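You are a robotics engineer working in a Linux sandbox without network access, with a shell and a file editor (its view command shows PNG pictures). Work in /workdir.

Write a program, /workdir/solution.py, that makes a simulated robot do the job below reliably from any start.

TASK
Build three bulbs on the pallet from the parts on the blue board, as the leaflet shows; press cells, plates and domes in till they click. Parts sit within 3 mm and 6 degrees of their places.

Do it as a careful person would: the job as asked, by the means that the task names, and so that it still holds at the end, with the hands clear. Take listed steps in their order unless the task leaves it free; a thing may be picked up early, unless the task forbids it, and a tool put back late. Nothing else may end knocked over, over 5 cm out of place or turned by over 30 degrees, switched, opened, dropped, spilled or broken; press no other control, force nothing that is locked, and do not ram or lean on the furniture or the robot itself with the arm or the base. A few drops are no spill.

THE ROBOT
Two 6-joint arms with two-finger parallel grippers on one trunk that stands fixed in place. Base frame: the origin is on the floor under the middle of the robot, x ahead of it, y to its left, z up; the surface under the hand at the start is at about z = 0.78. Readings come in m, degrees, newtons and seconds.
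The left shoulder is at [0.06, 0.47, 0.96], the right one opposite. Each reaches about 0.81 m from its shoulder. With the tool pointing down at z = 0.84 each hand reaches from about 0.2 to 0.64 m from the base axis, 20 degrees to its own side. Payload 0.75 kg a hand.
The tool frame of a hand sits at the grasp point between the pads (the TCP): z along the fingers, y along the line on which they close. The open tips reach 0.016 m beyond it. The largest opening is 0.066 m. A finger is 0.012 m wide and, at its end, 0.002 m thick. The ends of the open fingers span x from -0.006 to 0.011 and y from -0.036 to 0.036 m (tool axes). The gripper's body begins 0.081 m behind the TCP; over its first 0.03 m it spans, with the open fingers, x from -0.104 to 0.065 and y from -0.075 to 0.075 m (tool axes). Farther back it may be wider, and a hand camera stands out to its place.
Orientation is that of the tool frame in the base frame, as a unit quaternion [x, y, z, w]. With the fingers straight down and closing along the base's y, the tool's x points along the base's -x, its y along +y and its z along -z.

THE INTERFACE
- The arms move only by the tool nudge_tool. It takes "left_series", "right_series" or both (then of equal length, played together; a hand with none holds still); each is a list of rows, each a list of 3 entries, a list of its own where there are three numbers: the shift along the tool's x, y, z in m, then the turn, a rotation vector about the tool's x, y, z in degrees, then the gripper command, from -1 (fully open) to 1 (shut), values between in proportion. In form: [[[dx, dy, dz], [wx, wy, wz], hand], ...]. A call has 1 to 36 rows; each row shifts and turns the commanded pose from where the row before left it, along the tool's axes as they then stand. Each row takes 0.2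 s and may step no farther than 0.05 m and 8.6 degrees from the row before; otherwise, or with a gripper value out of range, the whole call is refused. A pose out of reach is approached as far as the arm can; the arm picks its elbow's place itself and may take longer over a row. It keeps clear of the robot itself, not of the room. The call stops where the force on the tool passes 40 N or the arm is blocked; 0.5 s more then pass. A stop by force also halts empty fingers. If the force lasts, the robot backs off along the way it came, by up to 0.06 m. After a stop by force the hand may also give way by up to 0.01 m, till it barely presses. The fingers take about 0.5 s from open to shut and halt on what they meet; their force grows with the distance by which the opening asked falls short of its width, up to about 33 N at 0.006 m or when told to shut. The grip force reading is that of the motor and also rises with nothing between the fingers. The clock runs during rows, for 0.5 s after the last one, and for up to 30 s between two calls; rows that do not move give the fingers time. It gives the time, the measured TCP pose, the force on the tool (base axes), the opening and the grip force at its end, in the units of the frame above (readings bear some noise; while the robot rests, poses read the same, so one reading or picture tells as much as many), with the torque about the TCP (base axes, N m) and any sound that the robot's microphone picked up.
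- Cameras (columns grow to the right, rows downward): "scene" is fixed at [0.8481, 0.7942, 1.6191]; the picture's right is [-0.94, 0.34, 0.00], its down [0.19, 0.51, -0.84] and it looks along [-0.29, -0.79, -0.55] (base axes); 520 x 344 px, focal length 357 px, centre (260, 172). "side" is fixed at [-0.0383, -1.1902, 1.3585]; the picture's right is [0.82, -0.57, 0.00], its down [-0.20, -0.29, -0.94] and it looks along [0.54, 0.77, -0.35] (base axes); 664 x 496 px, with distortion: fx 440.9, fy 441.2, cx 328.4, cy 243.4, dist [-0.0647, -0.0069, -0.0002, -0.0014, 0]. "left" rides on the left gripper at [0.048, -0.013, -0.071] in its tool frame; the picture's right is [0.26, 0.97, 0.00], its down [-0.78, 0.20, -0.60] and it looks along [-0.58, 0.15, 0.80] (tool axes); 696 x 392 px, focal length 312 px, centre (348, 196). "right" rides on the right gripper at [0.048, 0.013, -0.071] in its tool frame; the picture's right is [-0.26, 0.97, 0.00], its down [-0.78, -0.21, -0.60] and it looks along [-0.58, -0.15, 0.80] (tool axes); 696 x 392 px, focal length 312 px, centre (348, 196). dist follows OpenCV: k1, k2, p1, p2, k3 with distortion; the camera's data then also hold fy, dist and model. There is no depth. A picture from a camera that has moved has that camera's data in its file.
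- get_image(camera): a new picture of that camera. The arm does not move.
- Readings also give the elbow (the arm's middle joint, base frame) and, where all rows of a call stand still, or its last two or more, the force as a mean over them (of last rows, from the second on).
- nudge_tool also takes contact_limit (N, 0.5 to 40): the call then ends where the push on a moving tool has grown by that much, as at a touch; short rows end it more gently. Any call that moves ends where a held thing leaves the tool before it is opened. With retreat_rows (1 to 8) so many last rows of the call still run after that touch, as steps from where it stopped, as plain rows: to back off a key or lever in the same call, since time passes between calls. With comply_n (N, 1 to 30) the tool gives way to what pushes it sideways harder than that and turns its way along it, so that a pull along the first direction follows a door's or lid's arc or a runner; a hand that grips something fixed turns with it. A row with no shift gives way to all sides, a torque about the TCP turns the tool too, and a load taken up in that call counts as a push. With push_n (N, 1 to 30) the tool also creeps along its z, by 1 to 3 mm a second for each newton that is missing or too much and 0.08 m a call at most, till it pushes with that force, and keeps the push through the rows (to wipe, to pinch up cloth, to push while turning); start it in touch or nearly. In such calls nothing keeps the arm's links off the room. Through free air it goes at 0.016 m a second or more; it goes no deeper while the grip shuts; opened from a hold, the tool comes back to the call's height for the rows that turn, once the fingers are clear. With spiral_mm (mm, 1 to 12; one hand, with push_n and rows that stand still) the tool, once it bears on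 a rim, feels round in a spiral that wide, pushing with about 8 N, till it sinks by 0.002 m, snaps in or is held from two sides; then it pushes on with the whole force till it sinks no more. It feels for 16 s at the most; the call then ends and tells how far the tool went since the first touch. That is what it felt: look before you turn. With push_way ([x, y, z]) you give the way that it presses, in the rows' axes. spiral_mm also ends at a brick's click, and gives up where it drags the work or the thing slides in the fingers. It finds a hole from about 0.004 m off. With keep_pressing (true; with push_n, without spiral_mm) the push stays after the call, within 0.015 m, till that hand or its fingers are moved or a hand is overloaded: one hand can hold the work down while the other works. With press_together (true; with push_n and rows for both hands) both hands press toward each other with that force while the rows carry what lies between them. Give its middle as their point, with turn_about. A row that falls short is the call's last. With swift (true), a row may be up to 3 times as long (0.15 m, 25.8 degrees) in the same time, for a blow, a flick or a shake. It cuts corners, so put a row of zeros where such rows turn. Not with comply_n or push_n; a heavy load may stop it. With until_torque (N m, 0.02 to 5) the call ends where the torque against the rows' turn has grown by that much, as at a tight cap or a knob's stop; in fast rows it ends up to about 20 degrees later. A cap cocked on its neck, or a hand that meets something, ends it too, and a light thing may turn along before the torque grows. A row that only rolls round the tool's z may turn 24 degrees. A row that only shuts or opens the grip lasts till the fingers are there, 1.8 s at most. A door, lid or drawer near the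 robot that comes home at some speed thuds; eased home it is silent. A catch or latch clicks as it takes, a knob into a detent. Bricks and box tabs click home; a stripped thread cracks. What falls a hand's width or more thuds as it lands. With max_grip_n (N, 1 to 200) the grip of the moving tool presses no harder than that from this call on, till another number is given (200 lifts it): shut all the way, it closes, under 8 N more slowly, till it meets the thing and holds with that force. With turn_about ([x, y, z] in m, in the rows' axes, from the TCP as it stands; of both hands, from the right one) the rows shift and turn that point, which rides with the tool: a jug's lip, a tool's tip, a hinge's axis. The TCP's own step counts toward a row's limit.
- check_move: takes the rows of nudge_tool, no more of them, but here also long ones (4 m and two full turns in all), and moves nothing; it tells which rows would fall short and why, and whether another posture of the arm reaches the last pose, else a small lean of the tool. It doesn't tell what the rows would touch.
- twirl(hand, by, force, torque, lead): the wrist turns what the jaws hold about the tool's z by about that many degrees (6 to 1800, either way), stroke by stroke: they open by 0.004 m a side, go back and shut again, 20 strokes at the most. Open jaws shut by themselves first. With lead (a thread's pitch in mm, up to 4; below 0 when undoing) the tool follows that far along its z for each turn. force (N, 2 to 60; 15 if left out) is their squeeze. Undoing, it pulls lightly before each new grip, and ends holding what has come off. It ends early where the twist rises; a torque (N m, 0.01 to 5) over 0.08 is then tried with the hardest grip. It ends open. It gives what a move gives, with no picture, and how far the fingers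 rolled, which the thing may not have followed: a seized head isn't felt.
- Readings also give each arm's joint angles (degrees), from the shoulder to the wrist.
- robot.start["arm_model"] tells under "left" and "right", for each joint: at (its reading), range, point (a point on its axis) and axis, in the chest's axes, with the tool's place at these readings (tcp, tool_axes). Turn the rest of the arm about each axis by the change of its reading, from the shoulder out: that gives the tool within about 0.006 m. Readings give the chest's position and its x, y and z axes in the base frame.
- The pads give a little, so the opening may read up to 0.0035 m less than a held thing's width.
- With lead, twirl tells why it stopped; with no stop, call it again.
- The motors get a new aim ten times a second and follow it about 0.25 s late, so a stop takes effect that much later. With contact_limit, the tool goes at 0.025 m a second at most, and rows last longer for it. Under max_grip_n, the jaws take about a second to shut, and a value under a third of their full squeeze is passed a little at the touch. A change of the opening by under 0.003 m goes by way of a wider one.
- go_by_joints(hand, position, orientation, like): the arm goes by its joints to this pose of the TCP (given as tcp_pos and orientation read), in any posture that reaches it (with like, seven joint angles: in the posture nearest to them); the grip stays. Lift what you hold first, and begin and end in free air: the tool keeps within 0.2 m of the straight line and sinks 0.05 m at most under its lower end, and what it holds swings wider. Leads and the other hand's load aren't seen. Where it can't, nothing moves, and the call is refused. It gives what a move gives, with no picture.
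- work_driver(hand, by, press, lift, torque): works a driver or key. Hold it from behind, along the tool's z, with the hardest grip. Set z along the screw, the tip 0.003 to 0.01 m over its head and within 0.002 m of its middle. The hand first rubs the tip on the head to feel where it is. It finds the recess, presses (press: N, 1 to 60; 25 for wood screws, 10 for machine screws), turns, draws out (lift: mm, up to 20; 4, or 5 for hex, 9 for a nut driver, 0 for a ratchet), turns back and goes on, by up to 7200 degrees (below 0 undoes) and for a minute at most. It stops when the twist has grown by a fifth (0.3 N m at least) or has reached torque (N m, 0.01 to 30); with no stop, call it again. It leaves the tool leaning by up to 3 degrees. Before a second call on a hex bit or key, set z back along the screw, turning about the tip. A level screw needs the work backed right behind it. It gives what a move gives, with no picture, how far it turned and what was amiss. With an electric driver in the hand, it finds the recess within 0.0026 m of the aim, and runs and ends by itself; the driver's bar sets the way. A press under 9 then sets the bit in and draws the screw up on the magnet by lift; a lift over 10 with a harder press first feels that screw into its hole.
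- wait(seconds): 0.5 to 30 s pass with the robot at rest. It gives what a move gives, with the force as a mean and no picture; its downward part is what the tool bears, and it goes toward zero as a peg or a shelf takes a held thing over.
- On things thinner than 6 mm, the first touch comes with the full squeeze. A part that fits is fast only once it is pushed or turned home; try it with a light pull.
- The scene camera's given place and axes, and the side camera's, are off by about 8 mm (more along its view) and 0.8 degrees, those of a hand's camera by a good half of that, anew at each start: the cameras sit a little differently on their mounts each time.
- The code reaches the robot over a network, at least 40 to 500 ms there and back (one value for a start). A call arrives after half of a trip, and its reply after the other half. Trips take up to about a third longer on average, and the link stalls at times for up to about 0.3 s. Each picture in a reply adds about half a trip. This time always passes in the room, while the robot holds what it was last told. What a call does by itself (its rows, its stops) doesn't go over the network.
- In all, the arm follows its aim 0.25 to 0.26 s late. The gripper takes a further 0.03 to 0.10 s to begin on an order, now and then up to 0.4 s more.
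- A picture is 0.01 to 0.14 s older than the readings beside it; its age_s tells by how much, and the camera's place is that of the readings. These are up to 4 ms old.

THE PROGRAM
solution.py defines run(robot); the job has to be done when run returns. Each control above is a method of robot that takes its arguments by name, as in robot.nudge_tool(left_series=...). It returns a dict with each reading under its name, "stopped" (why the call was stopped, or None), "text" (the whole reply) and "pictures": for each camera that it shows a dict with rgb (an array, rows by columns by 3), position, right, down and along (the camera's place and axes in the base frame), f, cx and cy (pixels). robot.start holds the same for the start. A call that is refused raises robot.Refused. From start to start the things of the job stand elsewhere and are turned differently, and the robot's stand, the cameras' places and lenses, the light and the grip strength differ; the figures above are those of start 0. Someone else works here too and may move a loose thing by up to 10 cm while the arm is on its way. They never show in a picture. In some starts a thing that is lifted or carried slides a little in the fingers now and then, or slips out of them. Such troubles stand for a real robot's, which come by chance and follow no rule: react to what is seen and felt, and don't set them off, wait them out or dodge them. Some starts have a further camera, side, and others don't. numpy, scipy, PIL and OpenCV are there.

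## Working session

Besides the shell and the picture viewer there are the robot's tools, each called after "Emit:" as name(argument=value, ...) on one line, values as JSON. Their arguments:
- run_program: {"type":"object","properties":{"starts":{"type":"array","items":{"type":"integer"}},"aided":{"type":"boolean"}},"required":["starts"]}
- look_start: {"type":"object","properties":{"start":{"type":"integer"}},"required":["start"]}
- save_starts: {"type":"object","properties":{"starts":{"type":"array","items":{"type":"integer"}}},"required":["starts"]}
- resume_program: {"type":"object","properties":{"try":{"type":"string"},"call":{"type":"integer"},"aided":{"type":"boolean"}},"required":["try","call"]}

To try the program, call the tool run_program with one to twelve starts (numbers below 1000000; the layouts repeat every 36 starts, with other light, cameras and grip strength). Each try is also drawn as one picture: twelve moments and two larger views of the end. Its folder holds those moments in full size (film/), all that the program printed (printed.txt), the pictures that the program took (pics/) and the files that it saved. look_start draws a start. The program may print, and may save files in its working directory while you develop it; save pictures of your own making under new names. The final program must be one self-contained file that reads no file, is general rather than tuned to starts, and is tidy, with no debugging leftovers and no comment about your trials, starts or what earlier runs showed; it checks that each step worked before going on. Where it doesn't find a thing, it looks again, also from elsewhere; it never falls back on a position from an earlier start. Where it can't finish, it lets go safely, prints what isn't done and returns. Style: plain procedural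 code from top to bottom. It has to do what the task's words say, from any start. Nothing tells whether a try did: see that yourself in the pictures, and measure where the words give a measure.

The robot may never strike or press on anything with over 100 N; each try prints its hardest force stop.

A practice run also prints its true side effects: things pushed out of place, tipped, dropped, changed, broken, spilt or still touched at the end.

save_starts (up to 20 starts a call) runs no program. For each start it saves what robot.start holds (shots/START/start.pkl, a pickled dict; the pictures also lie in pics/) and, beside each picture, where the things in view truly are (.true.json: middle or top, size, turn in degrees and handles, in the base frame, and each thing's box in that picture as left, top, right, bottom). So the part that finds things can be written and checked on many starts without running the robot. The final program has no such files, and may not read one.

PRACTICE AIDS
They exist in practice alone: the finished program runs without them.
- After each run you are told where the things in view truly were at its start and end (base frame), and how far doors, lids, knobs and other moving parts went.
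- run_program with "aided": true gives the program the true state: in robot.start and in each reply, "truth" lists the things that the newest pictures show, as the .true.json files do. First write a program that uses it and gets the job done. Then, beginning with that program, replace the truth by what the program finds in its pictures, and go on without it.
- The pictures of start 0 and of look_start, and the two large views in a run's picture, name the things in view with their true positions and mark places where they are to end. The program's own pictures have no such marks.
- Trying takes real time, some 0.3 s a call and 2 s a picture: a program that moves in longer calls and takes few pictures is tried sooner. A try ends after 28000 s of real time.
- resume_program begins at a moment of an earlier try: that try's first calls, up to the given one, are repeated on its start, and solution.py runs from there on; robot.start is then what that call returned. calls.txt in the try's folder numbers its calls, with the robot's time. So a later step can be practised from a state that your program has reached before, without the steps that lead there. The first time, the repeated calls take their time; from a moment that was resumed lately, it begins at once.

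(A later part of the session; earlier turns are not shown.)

```bash
cd /workdir; cat src/1_base.py src/2_cam.py
```

```text
"""Build three bulbs on the pallet: housings, then cells, then plates, then domes.

All places are in the board's frame: the origin lies on the floor under the middle of the blue
board, x points away from the robot, y along the board and z up. Poses are 4 x 4 matrices,
lengths are metres and angles are degrees.
"""
import cv2
import numpy as np
from scipy import ndimage
from scipy.optimize import linear_sum_assignment
from scipy.spatial.transform import Rotation

UP = np.array([0.0, 0.0, 1.0])
HANDS = ("left", "right")

# The board and what is fixed on it.
MAT_Z, BOARD_Z = 0.780, 0.788
BOARD_HALF = (0.12, 0.38)
PALLET_X, PALLET_HALF, PALLET_Z = 0.058, (0.038, 0.135), 0.7996
SOCKETS = [np.array([PALLET_X, y, 0.844]) for y in (0.095, 0.0, -0.095)]
SOCKET_RADII = (0.0258, 0.0212)
PEGS = [(0.062, 0.210), (0.062, 0.322), (-0.055, 0.285)]
CELL_RINGS = [(-0.07, 0.055), (-0.07, 0.115), (-0.07, 0.175)]
PLATE_PADS = [(-0.07, -0.035), (-0.07, -0.130), (-0.07, -0.225)]
DOME_PADS = [(0.062, -0.210), (0.062, -0.322), (-0.055, -0.328)]
HOLDERS = [(xy, radius, top) for places, radius, top in (
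    (PEGS, 0.0091, 0.8105), (CELL_RINGS, 0.014, 0.8057), (PLATE_PADS, 0.02, 0.797),
    (DOME_PADS, 0.033, 0.795)) for xy in places]

# The arm, and a finger in the tool's frame with y counted from half the opening.
UPPER_ARM, FOREARM, WRIST_TO_TCP = 0.3058, 0.2999, 0.1999
FULL_OPENING = 0.066
FINGERTIP = np.array([0.0043, 0.0, 0.0155])
FINGER_EDGES = np.array([[(7.59, 0.05, 15.59), (-1.2, -0.14, 15.17)],
                         [(-1.18, 0.1, 13.5), (-17.01, 4.51, -30.0)],
                         [(18.33, 21.9, -30.0), (9.57, 3.02, 13.5)]]) / 1000
FINGER_WEDGE = np.array([(9.2, 0, 15.6), (9.2, 2.1, 15.6), (-0.6, 0, 15.2), (-0.6, 2.1, 15.2),
                         (22.4, 6.6, -50), (22.4, 30.6, -50), (-24.3, 6.6, -50),
                         (-24.3, 30, -50)]) / 1000
FINGER_ROOT = np.array([(x, y, z) for x, z in ((19, -36), (27, -45), (29, -52), (26, -59), (0, -59))
                        for y in (6, 31)]) / 1000


# ---------------------------------------------------------------- geometry

def unit(v):
    v = np.asarray(v, float)
    return v / (np.linalg.norm(v, axis=-1, keepdims=True) + 1e-12)


def cross(a, b):
    return np.array([a[1] * b[2] - a[2] * b[1], a[2] * b[0] - a[0] * b[2], a[0] * b[1] - a[1] * b[0]])


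def turn(vector):
    """The rotation matrix of a rotation vector."""
    return cv2.Rodrigues(np.radians(np.asarray(vector, float)))[0]


def turn_vector(rotation):
    return Rotation.from_matrix(rotation).as_rotvec(degrees=True)


def angle_between(a, b):
    return float(np.degrees(np.arctan2(np.linalg.norm(cross(a, b)), np.dot(a, b))))


def angle_about(a, b, axis):
    return float(np.degrees(np.arctan2(cross(a, b) @ axis, np.dot(a, b))))


def turn_onto(a, b):
    """The least rotation that takes direction a to direction b."""
    return turn(unit(cross(a, b)) * angle_between(a, b))


def pose(place=(0, 0, 0), rotation=None):
    result = np.eye(4)
    result[:3, 3] = place
    if rotation is not None:
        result[:3, :3] = rotation
    return result


def inverse(frame):
    return pose(-frame[:3, :3].T @ frame[:3, 3], frame[:3, :3].T)


def apply(frame, points):
    return np.asarray(points) @ frame[:3, :3].T + frame[:3, 3]


def shifted(frame, by):
    return pose(frame[:3, 3] + by, frame[:3, :3])


def nudged(frame, step):
    """The pose after a step of six numbers: a shift and a turn about its own origin."""
    return pose(frame[:3, 3] + step[:3], turn(step[3:6]) @ frame[:3, :3])


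def step_between(a, b):
    return np.r_[b[:3, 3] - a[:3, 3], turn_vector(b[:3, :3] @ a[:3, :3].T)]


def turned_about(point, vector):
    rotation = turn(vector)
    return pose(point - rotation @ point, rotation)


def pointing(yaw, lean=0.0, roll=0.0):
    """Tool axes: the camera faces towards yaw, and the fingers lean that way from straight down."""
    return turn([0, 0, yaw]) @ turn([0, -lean, 0]) @ turn([roll, 0, 0]) @ np.diag([-1.0, 1.0, -1.0])


def spokes(count):
    angles = np.arange(count) * 2 * np.pi / count
    return np.stack([np.cos(angles), np.sin(angles), 0 * angles], -1)


def circle(centre, radius, count):
    return np.asarray(centre) + radius * spokes(count)


# ---------------------------------------------------------------- the arms

# What the motors' readings miss: six joint offsets, the shoulder's place and tilt, and the
# tool's place and turn. These are the sizes to be expected of them.
ERROR_SIZES = np.array([3, 1, 1, 2.5, 2.5, 2.5] + [0.04, 0.04, 0.003, 0.4, 0.4]
                       + [0.002] * 3 + [0.4] * 3)


def read_pose(reply, hand):
    return pose(reply[hand + "_tcp_pos"], Rotation.from_quat(reply[hand + "_orientation"]).as_matrix())


def linkage(arm, read):
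    """The joints' axes and a point on each, for a tool pose as the motors read it."""
    shoulder, along = arm["shoulder"], read[:3, 2]
    wrist = read[:3, 3] - WRIST_TO_TCP * along
    span = wrist - shoulder
    length = np.linalg.norm(span)
    out = unit([span[0], span[1], 0.0])
    side = cross(UP, out)
    cosine = (UPPER_ARM ** 2 + length ** 2 - FOREARM ** 2) / (2 * UPPER_ARM * length)
    rise = np.arcsin(span[2] / length) + np.arccos(min(cosine, 1.0))
    elbow = shoulder + UPPER_ARM * (np.cos(rise) * out + np.sin(rise) * UP)
    fore = unit(wrist - elbow)
    return [UP, side, side, fore, unit(cross(fore, along)), along], [shoulder, shoulder, elbow] + [wrist] * 3


def true_pose(arm, read, errors=None):
    """Where the tool truly is, in the board's frame, when the motors read this pose."""
    errors = arm["errors"] if errors is None else errors
    result = arm["base"] @ pose(errors[6:9]) @ turned_about(arm["shoulder"], [*errors[9:11], 0])
    for axis, point, offset in zip(*linkage(arm, read), errors):
        result = result @ turned_about(point, axis * offset)
    return result @ read @ pose(errors[11:14], turn(errors[14:17]))


def pose_to_read(arm, target):
    """The reading at which the tool is truly at the target."""
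    read = inverse(arm["base"]) @ target
    for _ in range(4):
        read = read @ inverse(true_pose(arm, read)) @ target
    return read


def wrist_state(arm, read):
    """The wrist's place from the shoulder, and its twist, bend and roll."""
    (_, side, _, fore, bend, along), points = linkage(arm, read)
    return np.r_[points[3] - points[0], angle_about(side, bend, fore), angle_between(fore, along),
                 angle_about(bend, read[:3, 1], along)]


def tool_axes(arm, state):
    """The tool's axes, as the motors read them, in a state of the wrist."""
    (_, side, _, fore, _, _), _ = linkage(arm, pose(arm["shoulder"] + state[:3] + WRIST_TO_TCP * UP))
    bend = turn(fore * state[3]) @ side
    along = turn(bend * state[4]) @ fore
    across = turn(along * state[5]) @ bend
    return np.c_[cross(across, along), across, along]


def posture(arm, target):
    """Shoulder-to-wrist distance and the three wrist angles at a pose of the tool."""
    state = wrist_state(arm, inverse(arm["base"]) @ shifted(target, -arm["base"][:3, :3] @ arm["errors"][6:9]))
    return np.linalg.norm(state[:3]), *state[3:]


def reachable(arm, target, stretch=0.588):
    length, twist, bend, roll = posture(arm, target)
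    return 0.16 < length < stretch and abs(twist) < 120 and 12 < bend < 121 and abs(roll) < 165


def outward(arm, place):
    """The direction, as a yaw, in which the arm reaches out to a place."""
    way = np.asarray(place)[:2] - apply(arm["base"], arm["shoulder"])[:2]
    return float(np.degrees(np.arctan2(way[1], way[0])))


def tool_pose(job, hand):
    return true_pose(job[hand], read_pose(job["reply"], hand))


def opening(job, hand):
    return job["reply"][hand + "_opening"]


def grip_for(width):
    return float(np.clip(1 - 2 * width / FULL_OPENING, -1, 1))


def jacobian(arm, read):
    """The tool's shift and turn for a degree of each joint."""
    return np.array([np.r_[np.radians(cross(axis, read[:3, 3] - point)), axis]
                     for axis, point in zip(*linkage(arm, read))]).T


def play(arm, read):
    """How far each joint's command may go to either side before friction lets the joint follow."""
    reach = np.linalg.norm((read[:3, 3] - WRIST_TO_TCP * read[:3, 2] - arm["shoulder"])[:2])
    return np.array([0.3, 1.5 * reach, 0.33, 0.0, 0.0, 0.1])


def joint_step(arm, start, end):
    matrix = jacobian(arm, start) * np.array([200] * 3 + [1] * 3)[:, None]
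    wanted = step_between(start, end) * np.array([200] * 3 + [1] * 3)
    return np.linalg.solve(matrix.T @ matrix + 1e-4 * np.eye(6), matrix.T @ wanted)


def listen(job, reply):
    """Keep count of the clicks: a snap is a part going home, a pop is one coming loose again."""
    heard = str(reply.get("heard"))
    job["clicks"] += heard.count("snap") - heard.count("pop")
    return reply


def send(job, hand, rows, **options):
    """Play rows on one hand, and keep track of the pose that it is commanded to."""
    arm = job[hand]
    reply = job["reply"] = listen(job, job["robot"].nudge_tool(**{hand + "_series": rows}, **options))
    for shift, vector, _ in rows:
        arm["aim"] = arm["aim"] @ pose(shift, turn(vector))
    arm["grip"] = rows[-1][2]
    read = read_pose(reply, hand)
    lag = step_between(read, arm["aim"])
    if reply["stopped"] or "push_n" in options or np.linalg.norm(lag[:3]) > 0.04 or np.linalg.norm(lag[3:]) > 8:
        arm["aim"] = read
    return reply


def row_between(start, end, grip):
    step = step_between(start, end)
    return [(start[:3, :3].T @ step[:3]).tolist(), (start[:3, :3].T @ step[3:]).tolist(), grip]


def line(start, end, pace):
    """Poses along a straight line, the start left out."""
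    step = step_between(start, end)
    count = int(max(np.linalg.norm(step[:3]) / pace, np.linalg.norm(step[3:]) / min(7.5, 400 * pace))) + 1
    return [nudged(start, step * (k + 1) / count) for k in range(count)]


def still_rows(count, grip):
    return [[[0, 0, 0], [0, 0, 0], grip] for _ in range(count)]


def rows_along(arm, read, path):
    """Rows that take the tool through these readings: the command leads by what friction holds back."""
    rows, aim = [], arm["aim"]
    for place in path:
        limit = play(arm, place)
        arm["slack"] = np.clip(arm["slack"] + [4, 6, 2, 0, 0, 2] * joint_step(arm, read, place), -limit, limit)
        for command in line(aim, nudged(place, jacobian(arm, place) @ (arm["bias"] + arm["slack"])), 0.048):
            rows.append(row_between(aim, command, arm["grip"]))
            aim = command
        read = place
    return rows


def follow(job, hand, path, free=True, **options):
    """Play a path of readings. In free air, learn from where it ends. False if the arm was stopped."""
    arm = job[hand]
    rows = rows_along(arm, read_pose(job["reply"], hand), path) + still_rows(1, arm["grip"])
    for k in range(0, len(rows), 36):
        if send(job, hand, rows[k:k + 36], **options)["stopped"]:
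            return False
    if free:
        arm["bias"] = np.clip(joint_step(arm, read_pose(job["reply"], hand), arm["aim"]) - arm["slack"], -2.5, 2.5)
    return True


def move(job, hand, *targets, pace=0.03, **options):
    """Go through the poses in straight lines. False if the arm was stopped on the way."""
    path = [read_pose(job["reply"], hand)]
    for target in targets:
        path += line(path[-1], pose_to_read(job[hand], target), pace)
    return follow(job, hand, path[1:], **options)


def miss_at(job, hand, target, point):
    """What a point of the tool still lacks to its place at the target, and what the tool lacks in turn."""
    tool = tool_pose(job, hand)
    return np.r_[apply(target, point) - apply(tool, point), step_between(tool, target)[3:]]


def advance(job, hand, target, point, way, distance, pace=0.004, **options):
    """Go some distance along a way, and meanwhile bring a point of the tool onto the way's line
    through its place at the target. The wrist, which runs freely, does most of that."""
    arm = job[hand]
    read = read_pose(job["reply"], hand)
    to_read = read[:3, :3] @ tool_pose(job, hand)[:3, :3].T
    miss = miss_at(job, hand, target, point)
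    aside = 0.65 * np.r_[to_read @ (miss[:3] - way * (way @ miss[:3])), to_read @ miss[3:]]
    matrix = jacobian(arm, read)
    at_point = matrix + np.r_[np.cross(np.radians(matrix[3:].T), read[:3, :3] @ point).T, np.zeros((3, 6))]
    weights = 1 / np.array([0.0001] * 3 + [0.4] * 3)
    effort = np.diag(play(arm, read) / 0.07)
    joints = np.linalg.lstsq(np.r_[at_point * weights[:, None], effort], np.r_[aside * weights, np.zeros(6)])[0]
    end = shifted(nudged(read, matrix @ joints), to_read @ way * distance)
    return follow(job, hand, line(read, end, pace), **options)


def settle(job, hand, target, point=FINGERTIP, way=-UP, within=(0.0007, 0.001), stride=0.012, tries=14, free=True):
    """Bring a point of the tool to its place along a way: within so much aside, and so much along."""
    for _ in range(tries):
        miss = miss_at(job, hand, target, point)
        along = way @ miss[:3]
        there = abs(along) < within[1]
        if there and np.linalg.norm(miss[:3] - along * way) < within[0] and np.linalg.norm(miss[3:]) < 1.3:
            return True
        if not advance(job, hand, target, point, way, 0.0 if there else np.clip(0.8 * along, -stride, stride), free=free):
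            break
    return False


def set_grip(job, hand, grip, **options):
    return send(job, hand, still_rows(3, grip), **options)
# ---------------------------------------------------------------- pictures and edges

def picture_pose(picture):
    u, _, v = np.linalg.svd(np.array([picture["right"], picture["down"], picture["along"]]).T)
    return pose(picture["position"], u @ v)


def make_view(picture, frame):
    return {"rgb": picture["rgb"], "frame": frame, "f": picture["f"],
            "centre": np.array([picture["cx"], picture["cy"]]) - 0.5}


def project(view, points, frame=None):
    frame = view["frame"] if frame is None else frame
    local = (np.asarray(points) - frame[:3, 3]) @ frame[:3, :3]
    pixels = local[..., :2] / np.maximum(local[..., 2:], 1e-3) * view["f"] + view["centre"]
    return np.clip(pixels, -9000, 9000)


def sample(image, pixels):
    """Values of an image at an array of pixels; zero outside it."""
    flat = np.ascontiguousarray(pixels, np.float32).reshape(-1, 2)
    width = 4096 if len(flat) > 4096 else max(len(flat), 1)
    grid = np.resize(flat, (max(-(-len(flat) // width), 1), width, 2))
    values = cv2.remap(image, grid, None, cv2.INTER_LINEAR).reshape((-1,) + image.shape[2:])
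    return values[:len(flat)].reshape(pixels.shape[:-1] + image.shape[2:])


def smooth(view, sigma=0.7):
    return cv2.GaussianBlur(view["rgb"].astype(np.float32), (0, 0), sigma)


def fill_hull(mask, pixels, value=1):
    cv2.fillConvexPoly(mask, cv2.convexHull(np.round(pixels).astype(np.int32)), value)


def free_of_fingers(view, mount, width):
    """The mask of the pixels that the fingers leave free."""
    hidden = np.zeros(view["rgb"].shape[:2], np.uint8)
    for side in (-1, 1):
        for shape in (FINGER_WEDGE, FINGER_ROOT):
            fill_hull(hidden, project(view, (shape + [0, width / 2, 0]) * [1, side, 1], mount))
    hidden[[0, -1]] = hidden[:, [0, -1]] = 1
    return 1 - cv2.dilate(hidden, np.ones((5, 5), np.uint8))


def image_normals(view, points, tangents, outwards, frame=None):
    """Pixels of points on an edge, and there the edge's normal towards its outer side."""
    pixels = project(view, points, frame)
    along = unit(project(view, points + 1e-4 * tangents, frame) - pixels)
    normals = np.stack([-along[:, 1], along[:, 0]], -1)
    facing = ((project(view, points + 1e-4 * outwards, frame) - pixels) * normals).sum(1)
    return pixels, normals * np.where(facing < 0, -1, 1)[:, None]


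def seek_edges(image, free, pixels, normals, reach, least, channel=None):
    """Along each normal, the steepest fall of the image within reach: its pixel, and if it counts."""
    offsets = np.arange(-reach - 1.5, reach + 1.51, 0.5)
    line = pixels[:, None] + offsets[None, :, None] * normals[:, None]
    index = np.arange(len(pixels))
    profile = sample(image, line)
    if channel is not None:
        profile = profile[index, :, channel]
    fall = profile[:, :-4] - profile[:, 4:]
    seen = sample(free, line) > 0
    fall = fall * (seen[:, :-4] & seen[:, 4:])
    best = np.argmax(fall[:, 1:-1], 1) + 1
    before, peak, after = fall[index, best - 1], fall[index, best], fall[index, best + 1]
    found = (peak > least) & (peak >= before) & (peak >= after) & (np.minimum(before, after) > 0)
    offset = offsets[best + 2] + 0.25 * (before - after) / np.minimum(before - 2 * peak + after, -1e-6)
    return pixels + normals * np.where(found, offset, 0)[:, None], found


def slopes(function, sizes):
    """A function's value at zero and its Jacobian there."""
    value = function(np.zeros(len(sizes)))
    steps = np.diag(np.asarray(sizes) * 1e-3)
    return value, np.array([(function(step) - value) / step.sum() for step in steps]).T


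def trust(misses, reach):
    return 1 / (1 + (4 * misses / reach) ** 2) ** 2


def random_search(score, sizes, rounds):
    """The best of ever narrower clouds of guesses."""
    random = np.random.default_rng(0)
    best = np.zeros(len(sizes))
    top = score(best)
    for scale, count in rounds:
        for guess in best + random.normal(size=(count, len(sizes))) * sizes * scale:
            value = score(guess)
            if value > top:
                best, top = guess, value
    return best


# ---------------------------------------------------------------- finding the board

def blueness(view):
    rgb = smooth(view, 1.2)
    return (rgb[..., 2] - rgb[..., 0]) / (rgb[..., 2] + rgb[..., 0] + 20)


def on_board(points, margin=0.0):
    return (abs(points[..., 0]) < BOARD_HALF[0] + margin) & (abs(points[..., 1]) < BOARD_HALF[1] + margin)


def find_board(views):
    """The board's rough pose in the robot's frame, and how well it stands out as a blue oblong."""
    cell = 0.005
    xs, ys = np.arange(-0.1, 1.0, cell), np.arange(-1.0, 1.0, cell)
    grid = np.stack([*np.meshgrid(xs, ys, indexing="ij"), np.full((len(xs), len(ys)), BOARD_Z)], -1)
    votes, seen = np.zeros(grid.shape[:2], np.float32), np.zeros(grid.shape[:2], np.float32)
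    for view in views:
        pixels = project(view, grid)
        free = view.get("free", np.ones(view["rgb"].shape[:2], np.uint8))
        votes += sample(((blueness(view) > 0.15) * free).astype(np.float32), pixels)
        seen += sample(free, pixels)
    blue = np.minimum(1.5 * votes / np.maximum(seen, 1), 1)
    span = np.arange(-92, 93) * cell
    patch = np.stack([*np.meshgrid(span, span, indexing="ij"), np.zeros((len(span),) * 2)], -1)
    best = (-1.0, None)
    for yaw in sorted(np.arange(-20, 21, 2.0), key=abs):
        local = patch @ turn([0, 0, yaw])
        inside = on_board(local) & ~(abs(local[..., :2] - [PALLET_X, 0]) < PALLET_HALF).all(-1)
        around = on_board(local, 0.05) & ~on_board(local)
        kernel = (inside / inside.sum() - around / around.sum()).astype(np.float32)
        match = cv2.filter2D(blue, -1, kernel, borderType=cv2.BORDER_CONSTANT)
        i, j = np.unravel_index(np.argmax(match), match.shape)
        if match[i, j] > best[0] + 0.005:
            best = (match[i, j], pose([xs[i], ys[j], 0], turn([0, 0, yaw])))
    return best[1], best[0]


# ---------------------------------------------------------------- calibration

def finger_edges(view, mount, width):
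    points, tangents, outwards = [], [], []
    for side in (-1, 1):
        mirror = np.array([1, side, 1])
        for (start, end), count, out in zip(FINGER_EDGES, (10, 30, 30), ([0, 0, 1], [-1, 0, 0], [1, 1, 1])):
            points.append((np.linspace(start, end, count + 4)[2:-2] + [0, width / 2, 0]) * mirror)
            tangents.append(np.tile((end - start) * mirror, (count, 1)))
            outwards.append(np.tile(out * mirror, (count, 1)))
    points = np.vstack(points)
    return (points,) + image_normals(view, points, unit(np.vstack(tangents)), np.vstack(outwards), mount)


def calibrate_mount(arm, views):
    """Find how the camera sits on the hand, from the outlines of the fingers."""
    sizes = np.array([0.004] * 3 + [0.4] * 3)
    bright = [smooth(view).max(2) for view in views]
    backdrop = np.max([b for b, view in zip(bright, views) if view["width"] > FULL_OPENING - 0.001], 0)
    backdrop = cv2.GaussianBlur(np.clip(backdrop, 50, 130), (0, 0), 2)
    points, _, normals = finger_edges(views[0], arm["read_mount"], FULL_OPENING)

    def contrast(shift):
        pixels = project(views[0], points, shifted(arm["read_mount"], shift))
        return (sample(backdrop, pixels + 3 * normals) - sample(backdrop, pixels - 3 * normals)).sum()

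    error = np.r_[random_search(contrast, sizes[:3], ((1.2, 2500), (0.4, 400), (0.15, 200))), 0, 0, 0]
    whole = np.ones(backdrop.shape, np.uint8)
    for reach in (8, 6, 4, 3, 2, 2):
        mount = nudged(arm["read_mount"], error)
        normal, pull = np.diag(1 / sizes ** 2), -error / sizes ** 2
        for view, image in zip(views, bright):
            spots, pixels, ways = finger_edges(view, mount, view["width"])
            edges, found = seek_edges(-image, whole, pixels, ways, reach, 20)
            misses, jacobian = slopes(
                lambda step: ((project(view, spots, nudged(mount, step)) - edges) * ways).sum(1), sizes)
            weights = found * trust(misses, reach)
            normal += jacobian.T @ (weights[:, None] * jacobian)
            pull -= jacobian.T @ (weights * misses)
        error = error + np.linalg.solve(normal, pull)
    arm["mount"] = nudged(arm["read_mount"], error)


def oblong_edge(centre, half, channel):
    """Landmarks round an oblong: rows of a point, its outward direction and the channel that shows it."""
    rows = []
    for out in spokes(4).round():
        side = cross(UP, out) * [*half, 0] * 0.95
        shares = np.linspace(-1, 1, int(np.linalg.norm(side) / 0.0035))
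        rows += [np.r_[centre + out * [*half, 0] + share * side, out, channel] for share in shares]
    return rows


def round_edge(centre, radius, sense):
    return [np.r_[centre + radius * out, sense * out, 1] for out in spokes(int(8 + 800 * radius))]


BOARD_MARKS = np.vstack([oblong_edge(BOARD_Z * UP, BOARD_HALF, 0)]
                        + [round_edge((*xy, top), radius, 1) for xy, radius, top in HOLDERS])
PALLET_MARKS = np.vstack([oblong_edge((PALLET_X, 0, PALLET_Z), PALLET_HALF, 1)]
                         + [round_edge(socket, radius, sense) for socket in SOCKETS
                            for radius, sense in zip(SOCKET_RADII, (1, -1))])


def pallet_marks(pallet):
    return np.c_[apply(pallet, PALLET_MARKS[:, :3]), PALLET_MARKS[:, 3:6] @ pallet[:3, :3].T, PALLET_MARKS[:, 6]]


def camera_pose(arm, view, errors=None):
    return true_pose(arm, view["read"], errors) @ arm["mount"]


def camera_slopes(arm, view):
    """How the camera's pose changes with the arm's errors."""
    frame = camera_pose(arm, view)
    return slopes(lambda step: step_between(frame, camera_pose(arm, view, arm["errors"] + step)), ERROR_SIZES)[1]


def landmark_image(view, rough):
    """Channel 0 falls outwards at the board's edge, and channel 1 at a fixture's rim."""
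    rgb = smooth(view)
    if not rough:
        return np.dstack([rgb[..., 2] - rgb[..., 0], rgb[..., 0]])
    blue = blueness(view) > 0.12
    dark = ~blue & (rgb.max(2) < 120)
    return np.dstack([cv2.GaussianBlur(10.0 * blue - 10.0 * dark, (0, 0), 0.6), 0 * blue]).astype(np.float32)


def landmark_misses(view, marks, reach):
    """For each landmark in a picture: by how many pixels it misses an edge, whether there is one,
    and how the miss grows as the camera shifts and turns."""
    frame, clear = view["frame"], view.get("clear", view["free"])
    pixels, normals = image_normals(view, marks[:, :3], np.cross(UP, marks[:, 3:6]), marks[:, 3:6])
    seen = (sample(clear, pixels) > 0) & ((marks[:, :3] - frame[:3, 3]) @ frame[:3, 2] > 0.03)
    if not seen.any():
        return np.zeros(0), np.zeros(0, bool), np.zeros((0, 6))
    marks, pixels, normals = marks[seen], pixels[seen], normals[seen]
    image = landmark_image(view, rough=reach > 10)
    edges, found = seek_edges(image, clear, pixels, normals, reach, 12, marks[:, 6].astype(int))
    misses, jacobian = slopes(
        lambda step: ((project(view, marks[:, :3], nudged(frame, step)) - edges) * normals).sum(1), [0.01] * 3 + [1] * 3)
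    return misses, found, jacobian


def landmark_evidence(arm, view, marks, reach):
    """What one picture's landmarks say about the arm's errors, as normal equations."""
    view["frame"] = camera_pose(arm, view)
    misses, found, jacobian = landmark_misses(view, marks, reach)
    weights = found * trust(misses, reach) / max(1.0, reach / 6) ** 2
    normal = jacobian.T @ (weights[:, None] * jacobian)
    damping = np.linalg.inv(np.eye(6) + normal @ np.diag([0.0002 ** 2] * 3 + [0.04 ** 2] * 3))
    chain = camera_slopes(arm, view)
    information = chain.T @ damping @ normal @ chain
    pull = information @ arm["errors"] - chain.T @ damping @ jacobian.T @ (weights * misses)
    return information, pull, int((found & (abs(misses) < 0.8)).sum()), len(misses)


def learn_errors(arm, views, marks, reaches):
    """Fold the landmarks of these pictures into the arm's errors. Gives how many fit, of how many."""
    known = arm["information"] @ arm["errors"]
    for reach in reaches:
        information, pull, fitting, seen = [sum(column) for column in
                                            zip(*[landmark_evidence(arm, view, marks, reach) for view in views])]
        arm["errors"] = np.linalg.solve(arm["information"] + information, known + pull)
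    arm["information"] = arm["information"] + information
    for view in views:
        view["frame"] = camera_pose(arm, view)
    return fitting, seen


def allow_drift(arm, shift, yaw):
    """Allow for the board having shifted and turned by about so much."""
    doubt = np.zeros(len(ERROR_SIZES))
    doubt[[0, 6, 7]] = yaw, shift, shift
    arm["information"] = np.linalg.inv(np.linalg.inv(arm["information"]) + np.diag(doubt ** 2))


def snapshot(job, hand):
    arm = job[hand]
    picture = listen(job, job["robot"].get_image(camera=hand))["pictures"][hand]
    view = make_view(picture, None)
    view.update(hand=hand, width=opening(job, hand), read=picture_pose(picture) @ inverse(arm["read_mount"]))
    view.update(frame=camera_pose(arm, view), free=free_of_fingers(view, arm["mount"], view["width"]))
    return view


def calibrate(arm, views):
    """Learn the camera's mount and the arm's errors from scratch. True if the landmarks fit."""
    calibrate_mount(arm, views)
    for view in views:
        view["free"] = free_of_fingers(view, arm["mount"], view["width"])
    random = np.random.default_rng(0)
    marks = np.r_[BOARD_MARKS, PALLET_MARKS]
    for attempt in range(12):
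        arm.update(information=np.diag(1 / ERROR_SIZES ** 2),
                   errors=0.6 * min(attempt, 1) * random.normal(size=len(ERROR_SIZES)) * ERROR_SIZES)
        fitting, seen = learn_errors(arm, views, marks, (110, 80, 60, 40, 25, 15, 8, 6, 4, 3, 2, 2))
        if fitting > 0.5 * seen:
            return True
    return False


def new_arm(start, hand):
    read = read_pose(start, hand)
    mount = inverse(read) @ picture_pose(start["pictures"][hand])
    return {"shoulder": np.array(start["chest position"]) + start["arm_model"][hand]["point"][1],
            "base": np.eye(4), "errors": np.zeros(len(ERROR_SIZES)), "aim": read, "grip": -1.0,
            "slack": np.zeros(6), "bias": np.zeros(6), "read_mount": mount, "mount": mount, "held": None}
```

```bash
cd /workdir; cat src/3_parts.py
```

```text
# ---------------------------------------------------------------- the parts' shapes

KINDS = ("housing", "cell", "plate", "dome")

# Each part is a turned body: its (radius, height) from the foot up, in mm.
PROFILES = {
    "housing": [(11.8, 0), (11.9, 8.3), (15.5, 8.5), (17, 20), (18.4, 27), (19.8, 33), (21.6, 39.5), (23.8, 46),
                (26.5, 52.5), (29.6, 59), (32.1, 64.5), (33.2, 67.5), (33.6, 71.9)],
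    "cell": [(8.8, 1.1), (9.1, 1.7), (9.1, 20.6), (11, 20.7), (11, 24.7), (9.1, 24.8), (9.1, 64.7), (8.3, 65.5)],
    "plate": [(30.1, 0.4), (30.1, 1.4), (5.3, 1.6), (5.3, 15)],
    "dome": [(30.5, 0), (30.5, 2.2), (33.4, 2.3), (33.6, 7), (32.9, 13), (30.9, 19), (27.8, 25), (23.6, 30),
             (18.4, 34.1), (12.8, 37.4), (6.5, 39.3), (1, 40)]}
# Further edges on them: radius, height, the way in which the part's colour fades, the way they face.
MARKS = {
    "housing": [(33.6, 71.9, 1, 0, 0, 1), (31.6, 71.9, -1, 0, 0, 1), (10, 0, -1, 0, 0, -1)],
    "cell": [(11, 20.7, 0, 1, 1, 0), (9.1, 24.8, 1, -1, 1, 0), (9.2, 52.2, 0, 1, 1, 0), (9.2, 58.6, 0, -1, 1, 0)],
    "plate": [(5.3, 1.6, -1, 1, 1, 0)],
    "dome": []}
# The heights at which a part's outline has another colour than the part.
OFF_COLOUR = {"housing": [], "cell": [(19.5, 26), (51.5, 59.3)], "plate": [(1.55, 16)], "dome": []}
COLOUR = {"housing": "white", "cell": "blue", "plate": "white", "dome": "white"}
DOME_CENTRE = 0.007 * UP
CONTRAST = {"white": 0.27, "blue": 0.6}
# The share of a part's outline that lies on edges in good pictures.
USUAL_SUPPORT = {"housing": 0.78, "cell": 0.62, "plate": 0.88, "dome": 0.86}


def build_shape(kind):
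    corners = np.array([(0, PROFILES[kind][0][1])] + PROFILES[kind] + [(0, PROFILES[kind][-1][1])], float) / 1000
    runs = np.diff(corners, axis=0)
    normals = unit(runs[:, ::-1] * [1, -1])
    sides = [np.r_[start + share * run, normal] for start, run, normal in zip(corners, runs, normals)
             for count in [int(run[1] / 0.0025)] for share in (np.arange(count) + 0.5) / max(count, 1)]
    return {"corners": corners[1:-1], "normals": normals, "sides": np.array(sides), "height": corners[-1, 1],
            "radius": corners[:, 0].max(), "middle": UP * corners[-1, 1] / 2,
            "discs": np.r_[corners[1:-1], np.array(sides)[:, :2]],
            "marks": np.array(MARKS[kind], float).reshape(-1, 6) * [0.001, 0.001, 1, 1, 1, 1]}


SHAPES = {kind: build_shape(kind) for kind in KINDS}


def revolved(pairs, ways):
    """Points or directions from their (outward, upward) parts and level outward ways."""
    return pairs[..., :1] * ways + pairs[..., 1:2] * UP


def outline(kind, eye):
    """The edges of a part as seen from a point in its own frame: points on them, and there
    the normals of the planes through edge and eye, on the side where the part's colour fades."""
    shape = SHAPES[kind]
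    ways = spokes(60 if shape["radius"] > 0.02 else 28)
    rings = revolved(shape["corners"][:, None], ways)
    below, above = [revolved(normals[:, None], ways) for normals in (shape["normals"][:-1], shape["normals"][1:])]
    lower, upper = [((eye - rings) * faces).sum(-1, keepdims=True) for faces in (below, above)]
    turning = (lower * upper < 0)[..., 0]
    sides = shape["sides"]
    cosines = (sides[:, 0] - sides[:, 3] / sides[:, 2] * (eye[2] - sides[:, 1])) / (np.hypot(*eye[:2]) + 1e-9)
    sides, swing = sides[abs(cosines) < 1], np.arccos(cosines[abs(cosines) < 1])
    angles = np.arctan2(eye[1], eye[0]) + np.r_[swing, -swing]
    sides, grazed = np.r_[sides, sides], np.stack([np.cos(angles), np.sin(angles), 0 * angles], -1)
    points = np.r_[rings[turning], revolved(sides[:, :2], grazed)]
    planes = np.r_[(abs(upper) * below + abs(lower) * above)[turning], revolved(sides[:, 2:], grazed)]
    keep = ~covered(shape, points, eye, behind=True)
    for low, high in OFF_COLOUR[kind]:
        keep &= (points[:, 2] < low / 1000) | (points[:, 2] > high / 1000)
    marks, fading, facing = [revolved(shape["marks"][:, None, k:k + 2], ways).reshape(-1, 3) for k in (0, 2, 4)]
    across = unit(np.cross(eye - marks, np.cross(UP, marks)))
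    across *= np.sign((across * fading).sum(1, keepdims=True))
    shown = ((unit(eye - marks) * facing).sum(1) > 0.15) & ~covered(shape, marks, eye, behind=False)
    return np.r_[points[keep], marks[shown]], np.r_[unit(planes[keep]), across[shown]]


def covered(shape, points, eye, behind):
    """Which lines of sight pass through the body before these points, or also behind them."""
    rays = eye - points
    shares = (shape["discs"][:, 1] - points[:, 2:]) / np.where(abs(rays[:, 2:]) < 1e-6, 1e-6, rays[:, 2:])
    radii = np.hypot(points[:, :1] + shares * rays[:, :1], points[:, 1:2] + shares * rays[:, 1:2])
    return ((radii < shape["discs"][:, 0] - 0.0003) & (behind | (shares > 1e-3)) & (shares < 1)).any(1)


def surface(kind, count=16):
    """Points all over a part, in its own frame."""
    return revolved(SHAPES[kind]["discs"][:, None], spokes(count)).reshape(-1, 3)


def gap_to_part(part, points):
    """About how far points are from a part; below zero inside it."""
    local = apply(inverse(part["pose"]), points)
    radii, heights = SHAPES[part["kind"]]["corners"].T
    beside = np.hypot(local[..., 0], local[..., 1]) - np.interp(local[..., 2], heights, radii)
    gap = np.maximum(beside, np.maximum(-local[..., 2], local[..., 2] - heights[-1]))
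    if part["kind"] in ("plate", "dome"):
        over = local[..., 2] - np.interp(np.hypot(local[..., 0], local[..., 1]), radii[:0:-1], heights[:0:-1])
        gap = np.where(over > 0, np.minimum(gap, np.maximum(over, beside + radii.min() - radii.max())), gap)
    return gap


def middle(part):
    return apply(part["pose"], SHAPES[part["kind"]]["middle"])


def tilt(frame):
    return angle_between(frame[:3, 2], UP)


# ---------------------------------------------------------------- fitting parts to pictures

def board_colour(views):
    """The colour of the board in one camera: the measure for its other colours."""
    xs, ys = np.meshgrid(np.linspace(-0.11, 0.11, 30), np.linspace(-0.37, 0.37, 90))
    grid = np.stack([xs, ys, np.full_like(xs, BOARD_Z)], -1)
    colours = [sample(view["rgb"], project(view, grid))[sample(view["free"], project(view, grid)) > 0]
               for view in views]
    return np.median(np.vstack(colours), axis=0)


def add_colours(view, board):
    """Keep the picture in shares of the board's colour, and how white and how cell-blue it is."""
    view["shares"] = shares = (smooth(view) / board).astype(np.float32)
    view["white"] = 0.25 * shares[..., 0] + 0.16 * shares[..., 2]
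    view["blue"] = shares[..., 2] - shares[..., 0]


def seen_outline(kind, place, view):
    """A part's outline in a picture: points, their planes' normals, pixels, and normals in the picture."""
    points, planes = outline(kind, apply(inverse(place), view["frame"][:3, 3]))
    points, planes = apply(place, points), planes @ place[:3, :3].T
    return points, planes, project(view, points), unit(planes @ view["frame"][:3, :2])


def edge_evidence(kind, place, pivot, view, reach):
    """For each point of a part's outline in a picture: by how many pixels it misses an edge,
    whether there is one, and how the miss grows as the part shifts and turns about the pivot."""
    frame, free = view["frame"], view["free"]
    points, planes, pixels, normals = seen_outline(kind, place, view)
    depths = (points - frame[:3, 3]) @ frame[:3, 2]
    seen = (sample(free, pixels + 2 * normals) * sample(free, pixels - 2 * normals) > 0) & (depths > 0.03)
    if not seen.any():
        return np.zeros(0), np.zeros(0, bool), np.zeros((0, 6))
    points, planes, pixels, normals = points[seen], planes[seen], pixels[seen], normals[seen]
    edges, found = seek_edges(view[COLOUR[kind]], free, pixels, normals, reach, 0.15 * CONTRAST[COLOUR[kind]])
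    gains = view["f"] / depths[seen] / np.linalg.norm(planes @ frame[:3, :2], axis=1)
    return (((pixels - edges) * normals).sum(1), found,
            gains[:, None] * np.c_[planes, np.radians(np.cross(points - apply(place, pivot), planes))])


def fit_part(kind, guess, views, reaches, sizes=(0.01, 0.01, 0.01, 15, 15, 15), pivot=None):
    """Move a part from a guess, which is good to about these sizes, onto the edges in the pictures.
    Gives the part, with the number of outline points in view and the share that lie on edges."""
    pivot = SHAPES[kind]["middle"] if pivot is None else pivot
    start = guess @ pose(pivot)
    current, stiffness = start, 1 / np.array(sizes, float) ** 2
    for reach in reaches:
        place = current @ pose(-pivot)
        misses, found, jacobian = [np.concatenate(column) for column in
                                   zip(*[edge_evidence(kind, place, pivot, view, reach) for view in views])]
        weights = found * trust(misses, 1.5 * reach) / max(1.0, reach / 3) ** 2
        normal = np.diag(stiffness) + jacobian.T @ (weights[:, None] * jacobian)
        pull = stiffness * step_between(current, start) - jacobian.T @ (weights * misses)
        current = nudged(current, np.linalg.solve(normal, pull))
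    return {"kind": kind, "pose": current @ pose(-pivot), "seen": len(misses),
            "support": float((found * np.exp(-(misses / 1.2) ** 2)).sum() / max(len(misses), 1)),
            "spread": np.sqrt(np.diag(np.linalg.inv(normal)))}


def views_of(views, place, radius=0.03):
    """The pictures that show some of the surroundings of a place, those that show most first."""
    ring = circle(place, radius, 12)
    shown = [sample(view["free"], project(view, ring)).mean() / np.linalg.norm(view["frame"][:3, 3] - place)
             for view in views]
    return [views[k] for k in np.argsort(shown)[::-1] if shown[k] > 0.5]


# ---------------------------------------------------------------- finding parts

WORK_AREA = ((-0.16, 0.225), (-0.53, 0.53))

# How parts show from above: kind, the heights and the two radii of a ring that has the part's colour
# from all sides, and the ways to lie there as (tilt, height of the middle, number of directions).
SIGNS = [("housing", (0.852, 0.86), (0.026, 0.033), [(0, 0.821, 1)]),
         ("housing", (0.797, 0.81), (0.0, 0.024), [(75, 0.806, 20), (180, 0.821, 1)]),
         ("cell", (0.792, 0.805, 0.825), (0.0, 0.009), [(0, 0.8123, 1), (0, 0.8203, 1), (45, 0.81, 20), (90, 0.793, 20)]),
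         ("plate", (0.783, 0.791, 0.799), (0.012, 0.03), [(0, 0.801, 1)]),
         ("dome", (0.79, 0.802, 0.815), (0.0, 0.033), [(0, 0.808, 1), (180, 0.806, 1)])]


def part_colour(view, kind):
    """The mask of the pixels that have the colour of such a part."""
    red, green, blue = np.moveaxis(view["shares"], 2, 0)
    if kind == "cell":
        return ((red < 0.6 * np.maximum(green, blue)) & (np.maximum(green, blue) > 0.3)).astype(np.float32)
    return ((view["white"] > 0.42) & (blue < 0.72 * red)).astype(np.float32)


def colour_share(views, masks, points):
    """For each point, the share of the pictures that show it in which it lies on the mask."""
    votes, seen = 0.0, 0.0
    for view, mask in zip(views, masks):
        pixels = project(view, points)
        free = sample(view["free"], pixels)
        votes, seen = votes + sample(mask, pixels) * free, seen + free
    return votes / (seen + 0.1)


def likely_spots(views, masks, heights, radii, area):
    """The middles of rings that lie on the masks from all sides, with little of them around."""
    cell = 0.003
    grid = np.stack(np.meshgrid(*[np.arange(*span, cell) for span in area], heights, indexing="ij"), -1)
    votes = (colour_share(views, masks, grid) ** 2).astype(np.float32)
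    distance = cell * np.hypot(*np.mgrid[-16:17, -16:17])
    ring, around = (distance >= radii[0]) & (distance <= radii[1]), abs(distance - radii[1] - 0.007) < 0.005
    strength = cv2.filter2D(votes, -1, ring / ring.sum() - around / around.sum(), borderType=cv2.BORDER_CONSTANT)
    level, strength = strength.argmax(2), strength.max(2)
    peaks = np.argwhere((strength == ndimage.maximum_filter(strength, 7)) & (strength > 0.15))
    return [grid[i, j, level[i, j]] for i, j in sorted(peaks, key=lambda peak: -strength[tuple(peak)])]


def flipped(frame, about):
    return frame @ turned_about(about, [180, 0, 0])


def merit(part):
    """How sure it is that a fitted part is there: about 1 for a real one."""
    likely = 0.8 if tilt(part["pose"]) > 120 else 1.0
    return likely * part["support"] / USUAL_SUPPORT[part["kind"]] * part["seen"] / (part["seen"] + 10)


def is_resting(part):
    return MAT_Z - 0.007 < apply(part["pose"], surface(part["kind"]))[:, 2].min() < PALLET_Z + 0.012


def shows_capacitor(part, views):
    points = apply(part["pose"], np.vstack([circle(UP * height, 0.0045, 8) for height in (0.004, 0.008, 0.012)]))
    return colour_share(views, [(view["white"] < 0.5).astype(np.float32) for view in views], points).mean() > 0.3


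def slid_into_place(kind, guess, views, span):
    """The guess slid to where the part's colour fades most across its outline, and how much it does."""
    steps = np.arange(-span, span + 0.001, 0.0025)
    shifts = np.stack(np.meshgrid(steps, steps, [0.0]), -1).reshape(-1, 3)
    centre = apply(guess, SHAPES[kind]["middle"])
    fading, count = 0.0, 10.0
    for view in views:
        pixels, normals = [column[::3] for column in seen_outline(kind, guess, view)[2:]]
        pixels = pixels + (project(view, centre + shifts) - project(view, centre))[:, None]
        inner, outer = pixels - 2.5 * normals, pixels + 2.5 * normals
        free = sample(view["free"], inner) * sample(view["free"], outer)
        fall = sample(view[COLOUR[kind]], inner) - sample(view[COLOUR[kind]], outer)
        fading = fading + (np.clip(fall / CONTRAST[COLOUR[kind]], -0.3, 1) * free).sum(1)
        count = count + free.sum(1)
    return (fading / count).max(), shifted(guess, shifts[np.argmax(fading / count)])


def face_circuit_board(part, views):
    """Spin a cell's frame so that its x points to the green circuit board on its side."""
    masks = [(view["shares"][..., 1] > 1.2 * view["shares"][..., [0, 2]].max(2)).astype(np.float32) for view in views]
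    board = np.array([(0.0105, y, z) for y in (-0.006, 0, 0.006) for z in (0.032, 0.04, 0.046, 0.06, 0.065, 0.07)])
    frames = [part["pose"] @ pose(rotation=turn([0, 0, spin])) for spin in range(0, 360, 10)]
    green = colour_share(views, masks, np.array([apply(frame, board) for frame in frames])).mean(1)
    part.update(pose=frames[np.argmax(ndimage.uniform_filter1d(green, 5, mode="wrap"))], sided=True)


def level_on_pad(part):
    """A dome's rim is hard to tell from the pad under it; squarely on its pad, it is level."""
    centre = apply(part["pose"], DOME_CENTRE)
    if part["kind"] == "dome" and tilt(part["pose"]) < 30 and np.hypot(*(DOME_PADS - centre[:2]).T).min() < 0.012:
        part["pose"] = pose(centre - DOME_CENTRE)
    return part


def best_fit(kind, spot, ways, views):
    """The best fit of a part that stands or lies in one of these ways near a spot."""
    guesses = [pose([*spot[:2], height], turn([0, 0, yaw]) @ turn([0, lean, 0])) @ pose(-SHAPES[kind]["middle"])
               for lean, height, count in ways for yaw in np.arange(count) * 360 / count]
    slid = [slid_into_place(kind, guess, views[:5], 0.03 if len(guesses) > 9 else 0.01) for guess in guesses]
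    parts = [fit_part(kind, guess, views, reaches) for _, guess in sorted(slid, key=lambda pair: pair[0])[-4:]
             for reaches in ((9, 7, 5, 3, 2, 2), (4, 3, 3, 2, 2))]
    part = max(parts, key=lambda part: merit(part) * is_resting(part))
    if kind == "plate" and not shows_capacitor(part, views):
        part["pose"] = flipped(part["pose"], 0.0009 * UP)
    if kind == "cell":
        face_circuit_board(part, views)
    return level_on_pad(dict(part, views=views))


def overlap(one, other):
    """Whether two parts would be in the same place."""
    reach = sum(0.006 if part["kind"] == "cell" else 0.02 for part in (one, other))
    ends = [apply(part["pose"], np.linspace(0.3, 1.7, 5)[:, None] * SHAPES[part["kind"]]["middle"])[:, :2]
            for part in (one, other)]
    return np.linalg.norm(ends[0][:, None] - ends[1], axis=2).min() < reach


def find_parts(views, wanted, known=(), area=WORK_AREA):
    """The parts that the pictures seem to show beside the known ones, the surest first.
    The search for a kind ends once the wanted number of them is sure."""
    found = []
    for kind, heights, radii, ways in SIGNS:
        masks = [part_colour(view, kind) for view in views]
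        for spot in likely_spots(views, masks, heights, radii, area) if wanted.get(kind) else []:
            sure = apart([part for part in found if merit(part) > 0.85], known)
            if sum(part["kind"] == kind for part in sure) >= wanted[kind]:
                break
            near = views_of(views, spot)[:6]
            if near and all(gap_to_part(part, spot) > 0 for part in sure + list(known)):
                part = best_fit(kind, spot, ways, near)
                coloured = colour_share(views, masks, apply(part["pose"], surface(kind))).mean()
                if merit(part) > 0.4 and is_resting(part) and coloured > 0.33:
                    found.append(part)
    return apart(found, known)


def apart(parts, known):
    """Those of the parts that have their place to themselves, or are the surest there."""
    kept = []
    for part in sorted(parts, key=merit, reverse=True):
        if not any(overlap(part, other) for other in kept + list(known)):
            kept.append(part)
    return kept


# ---------------------------------------------------------------- the leaflet and the pallet

LEAFLET_HALF, LEAFLET_LEAN = 0.21, 27.0


def leaflet_pose(x, y, yaw):
    """The pose of the middle of the leaflet's foot; z runs up its face and x into it."""
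    return pose([x, y, MAT_Z], turn([0, 0, yaw]) @ turn([0, LEAFLET_LEAN, 0]))


def contrast_across(views, points, outwards):
    """How much whiter the pictures are on the inner side of these points than on the outer."""
    total = 0.0
    for view in views:
        inner, outer = [project(view, points + sense * 0.002 * outwards) for sense in (-1, 1)]
        fall = np.clip(sample(view["white"], inner) - sample(view["white"], outer), -0.1, 0.3)
        total = total + (fall * sample(view["free"], inner) * sample(view["free"], outer)).sum(-1)
    return total


def find_leaflet(views):
    along, up = np.linspace(-LEAFLET_HALF, LEAFLET_HALF, 40), np.linspace(0, 0.2, 20)
    points = np.array([(0, y, 0) for y in along] + [(0, side * LEAFLET_HALF, z) for side in (-1, 1) for z in up])
    outwards = np.array([(-0.7, 0, -0.7)] * 40 + [(0, -1, 0)] * 20 + [(0, 1, 0)] * 20)
    best = np.array([0.16, 0.0, 0.0])
    for reach, count in (((0.05, 0, 8), (41, 1, 21)), ((0, 0.15, 0), (1, 101, 1)), ((0.003, 0.004, 0.5), (7, 7, 5))):
        guesses = best + np.stack(np.meshgrid(*map(np.linspace, -np.array(reach), reach, count)), -1).reshape(-1, 3)
        frames = [leaflet_pose(*guess) for guess in guesses]
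        scores = contrast_across(views, np.array([apply(frame, points) for frame in frames]),
                                 np.array([outwards @ frame[:3, :3].T for frame in frames]))
        best = guesses[np.argmax(scores)]
    return leaflet_pose(*best)
```

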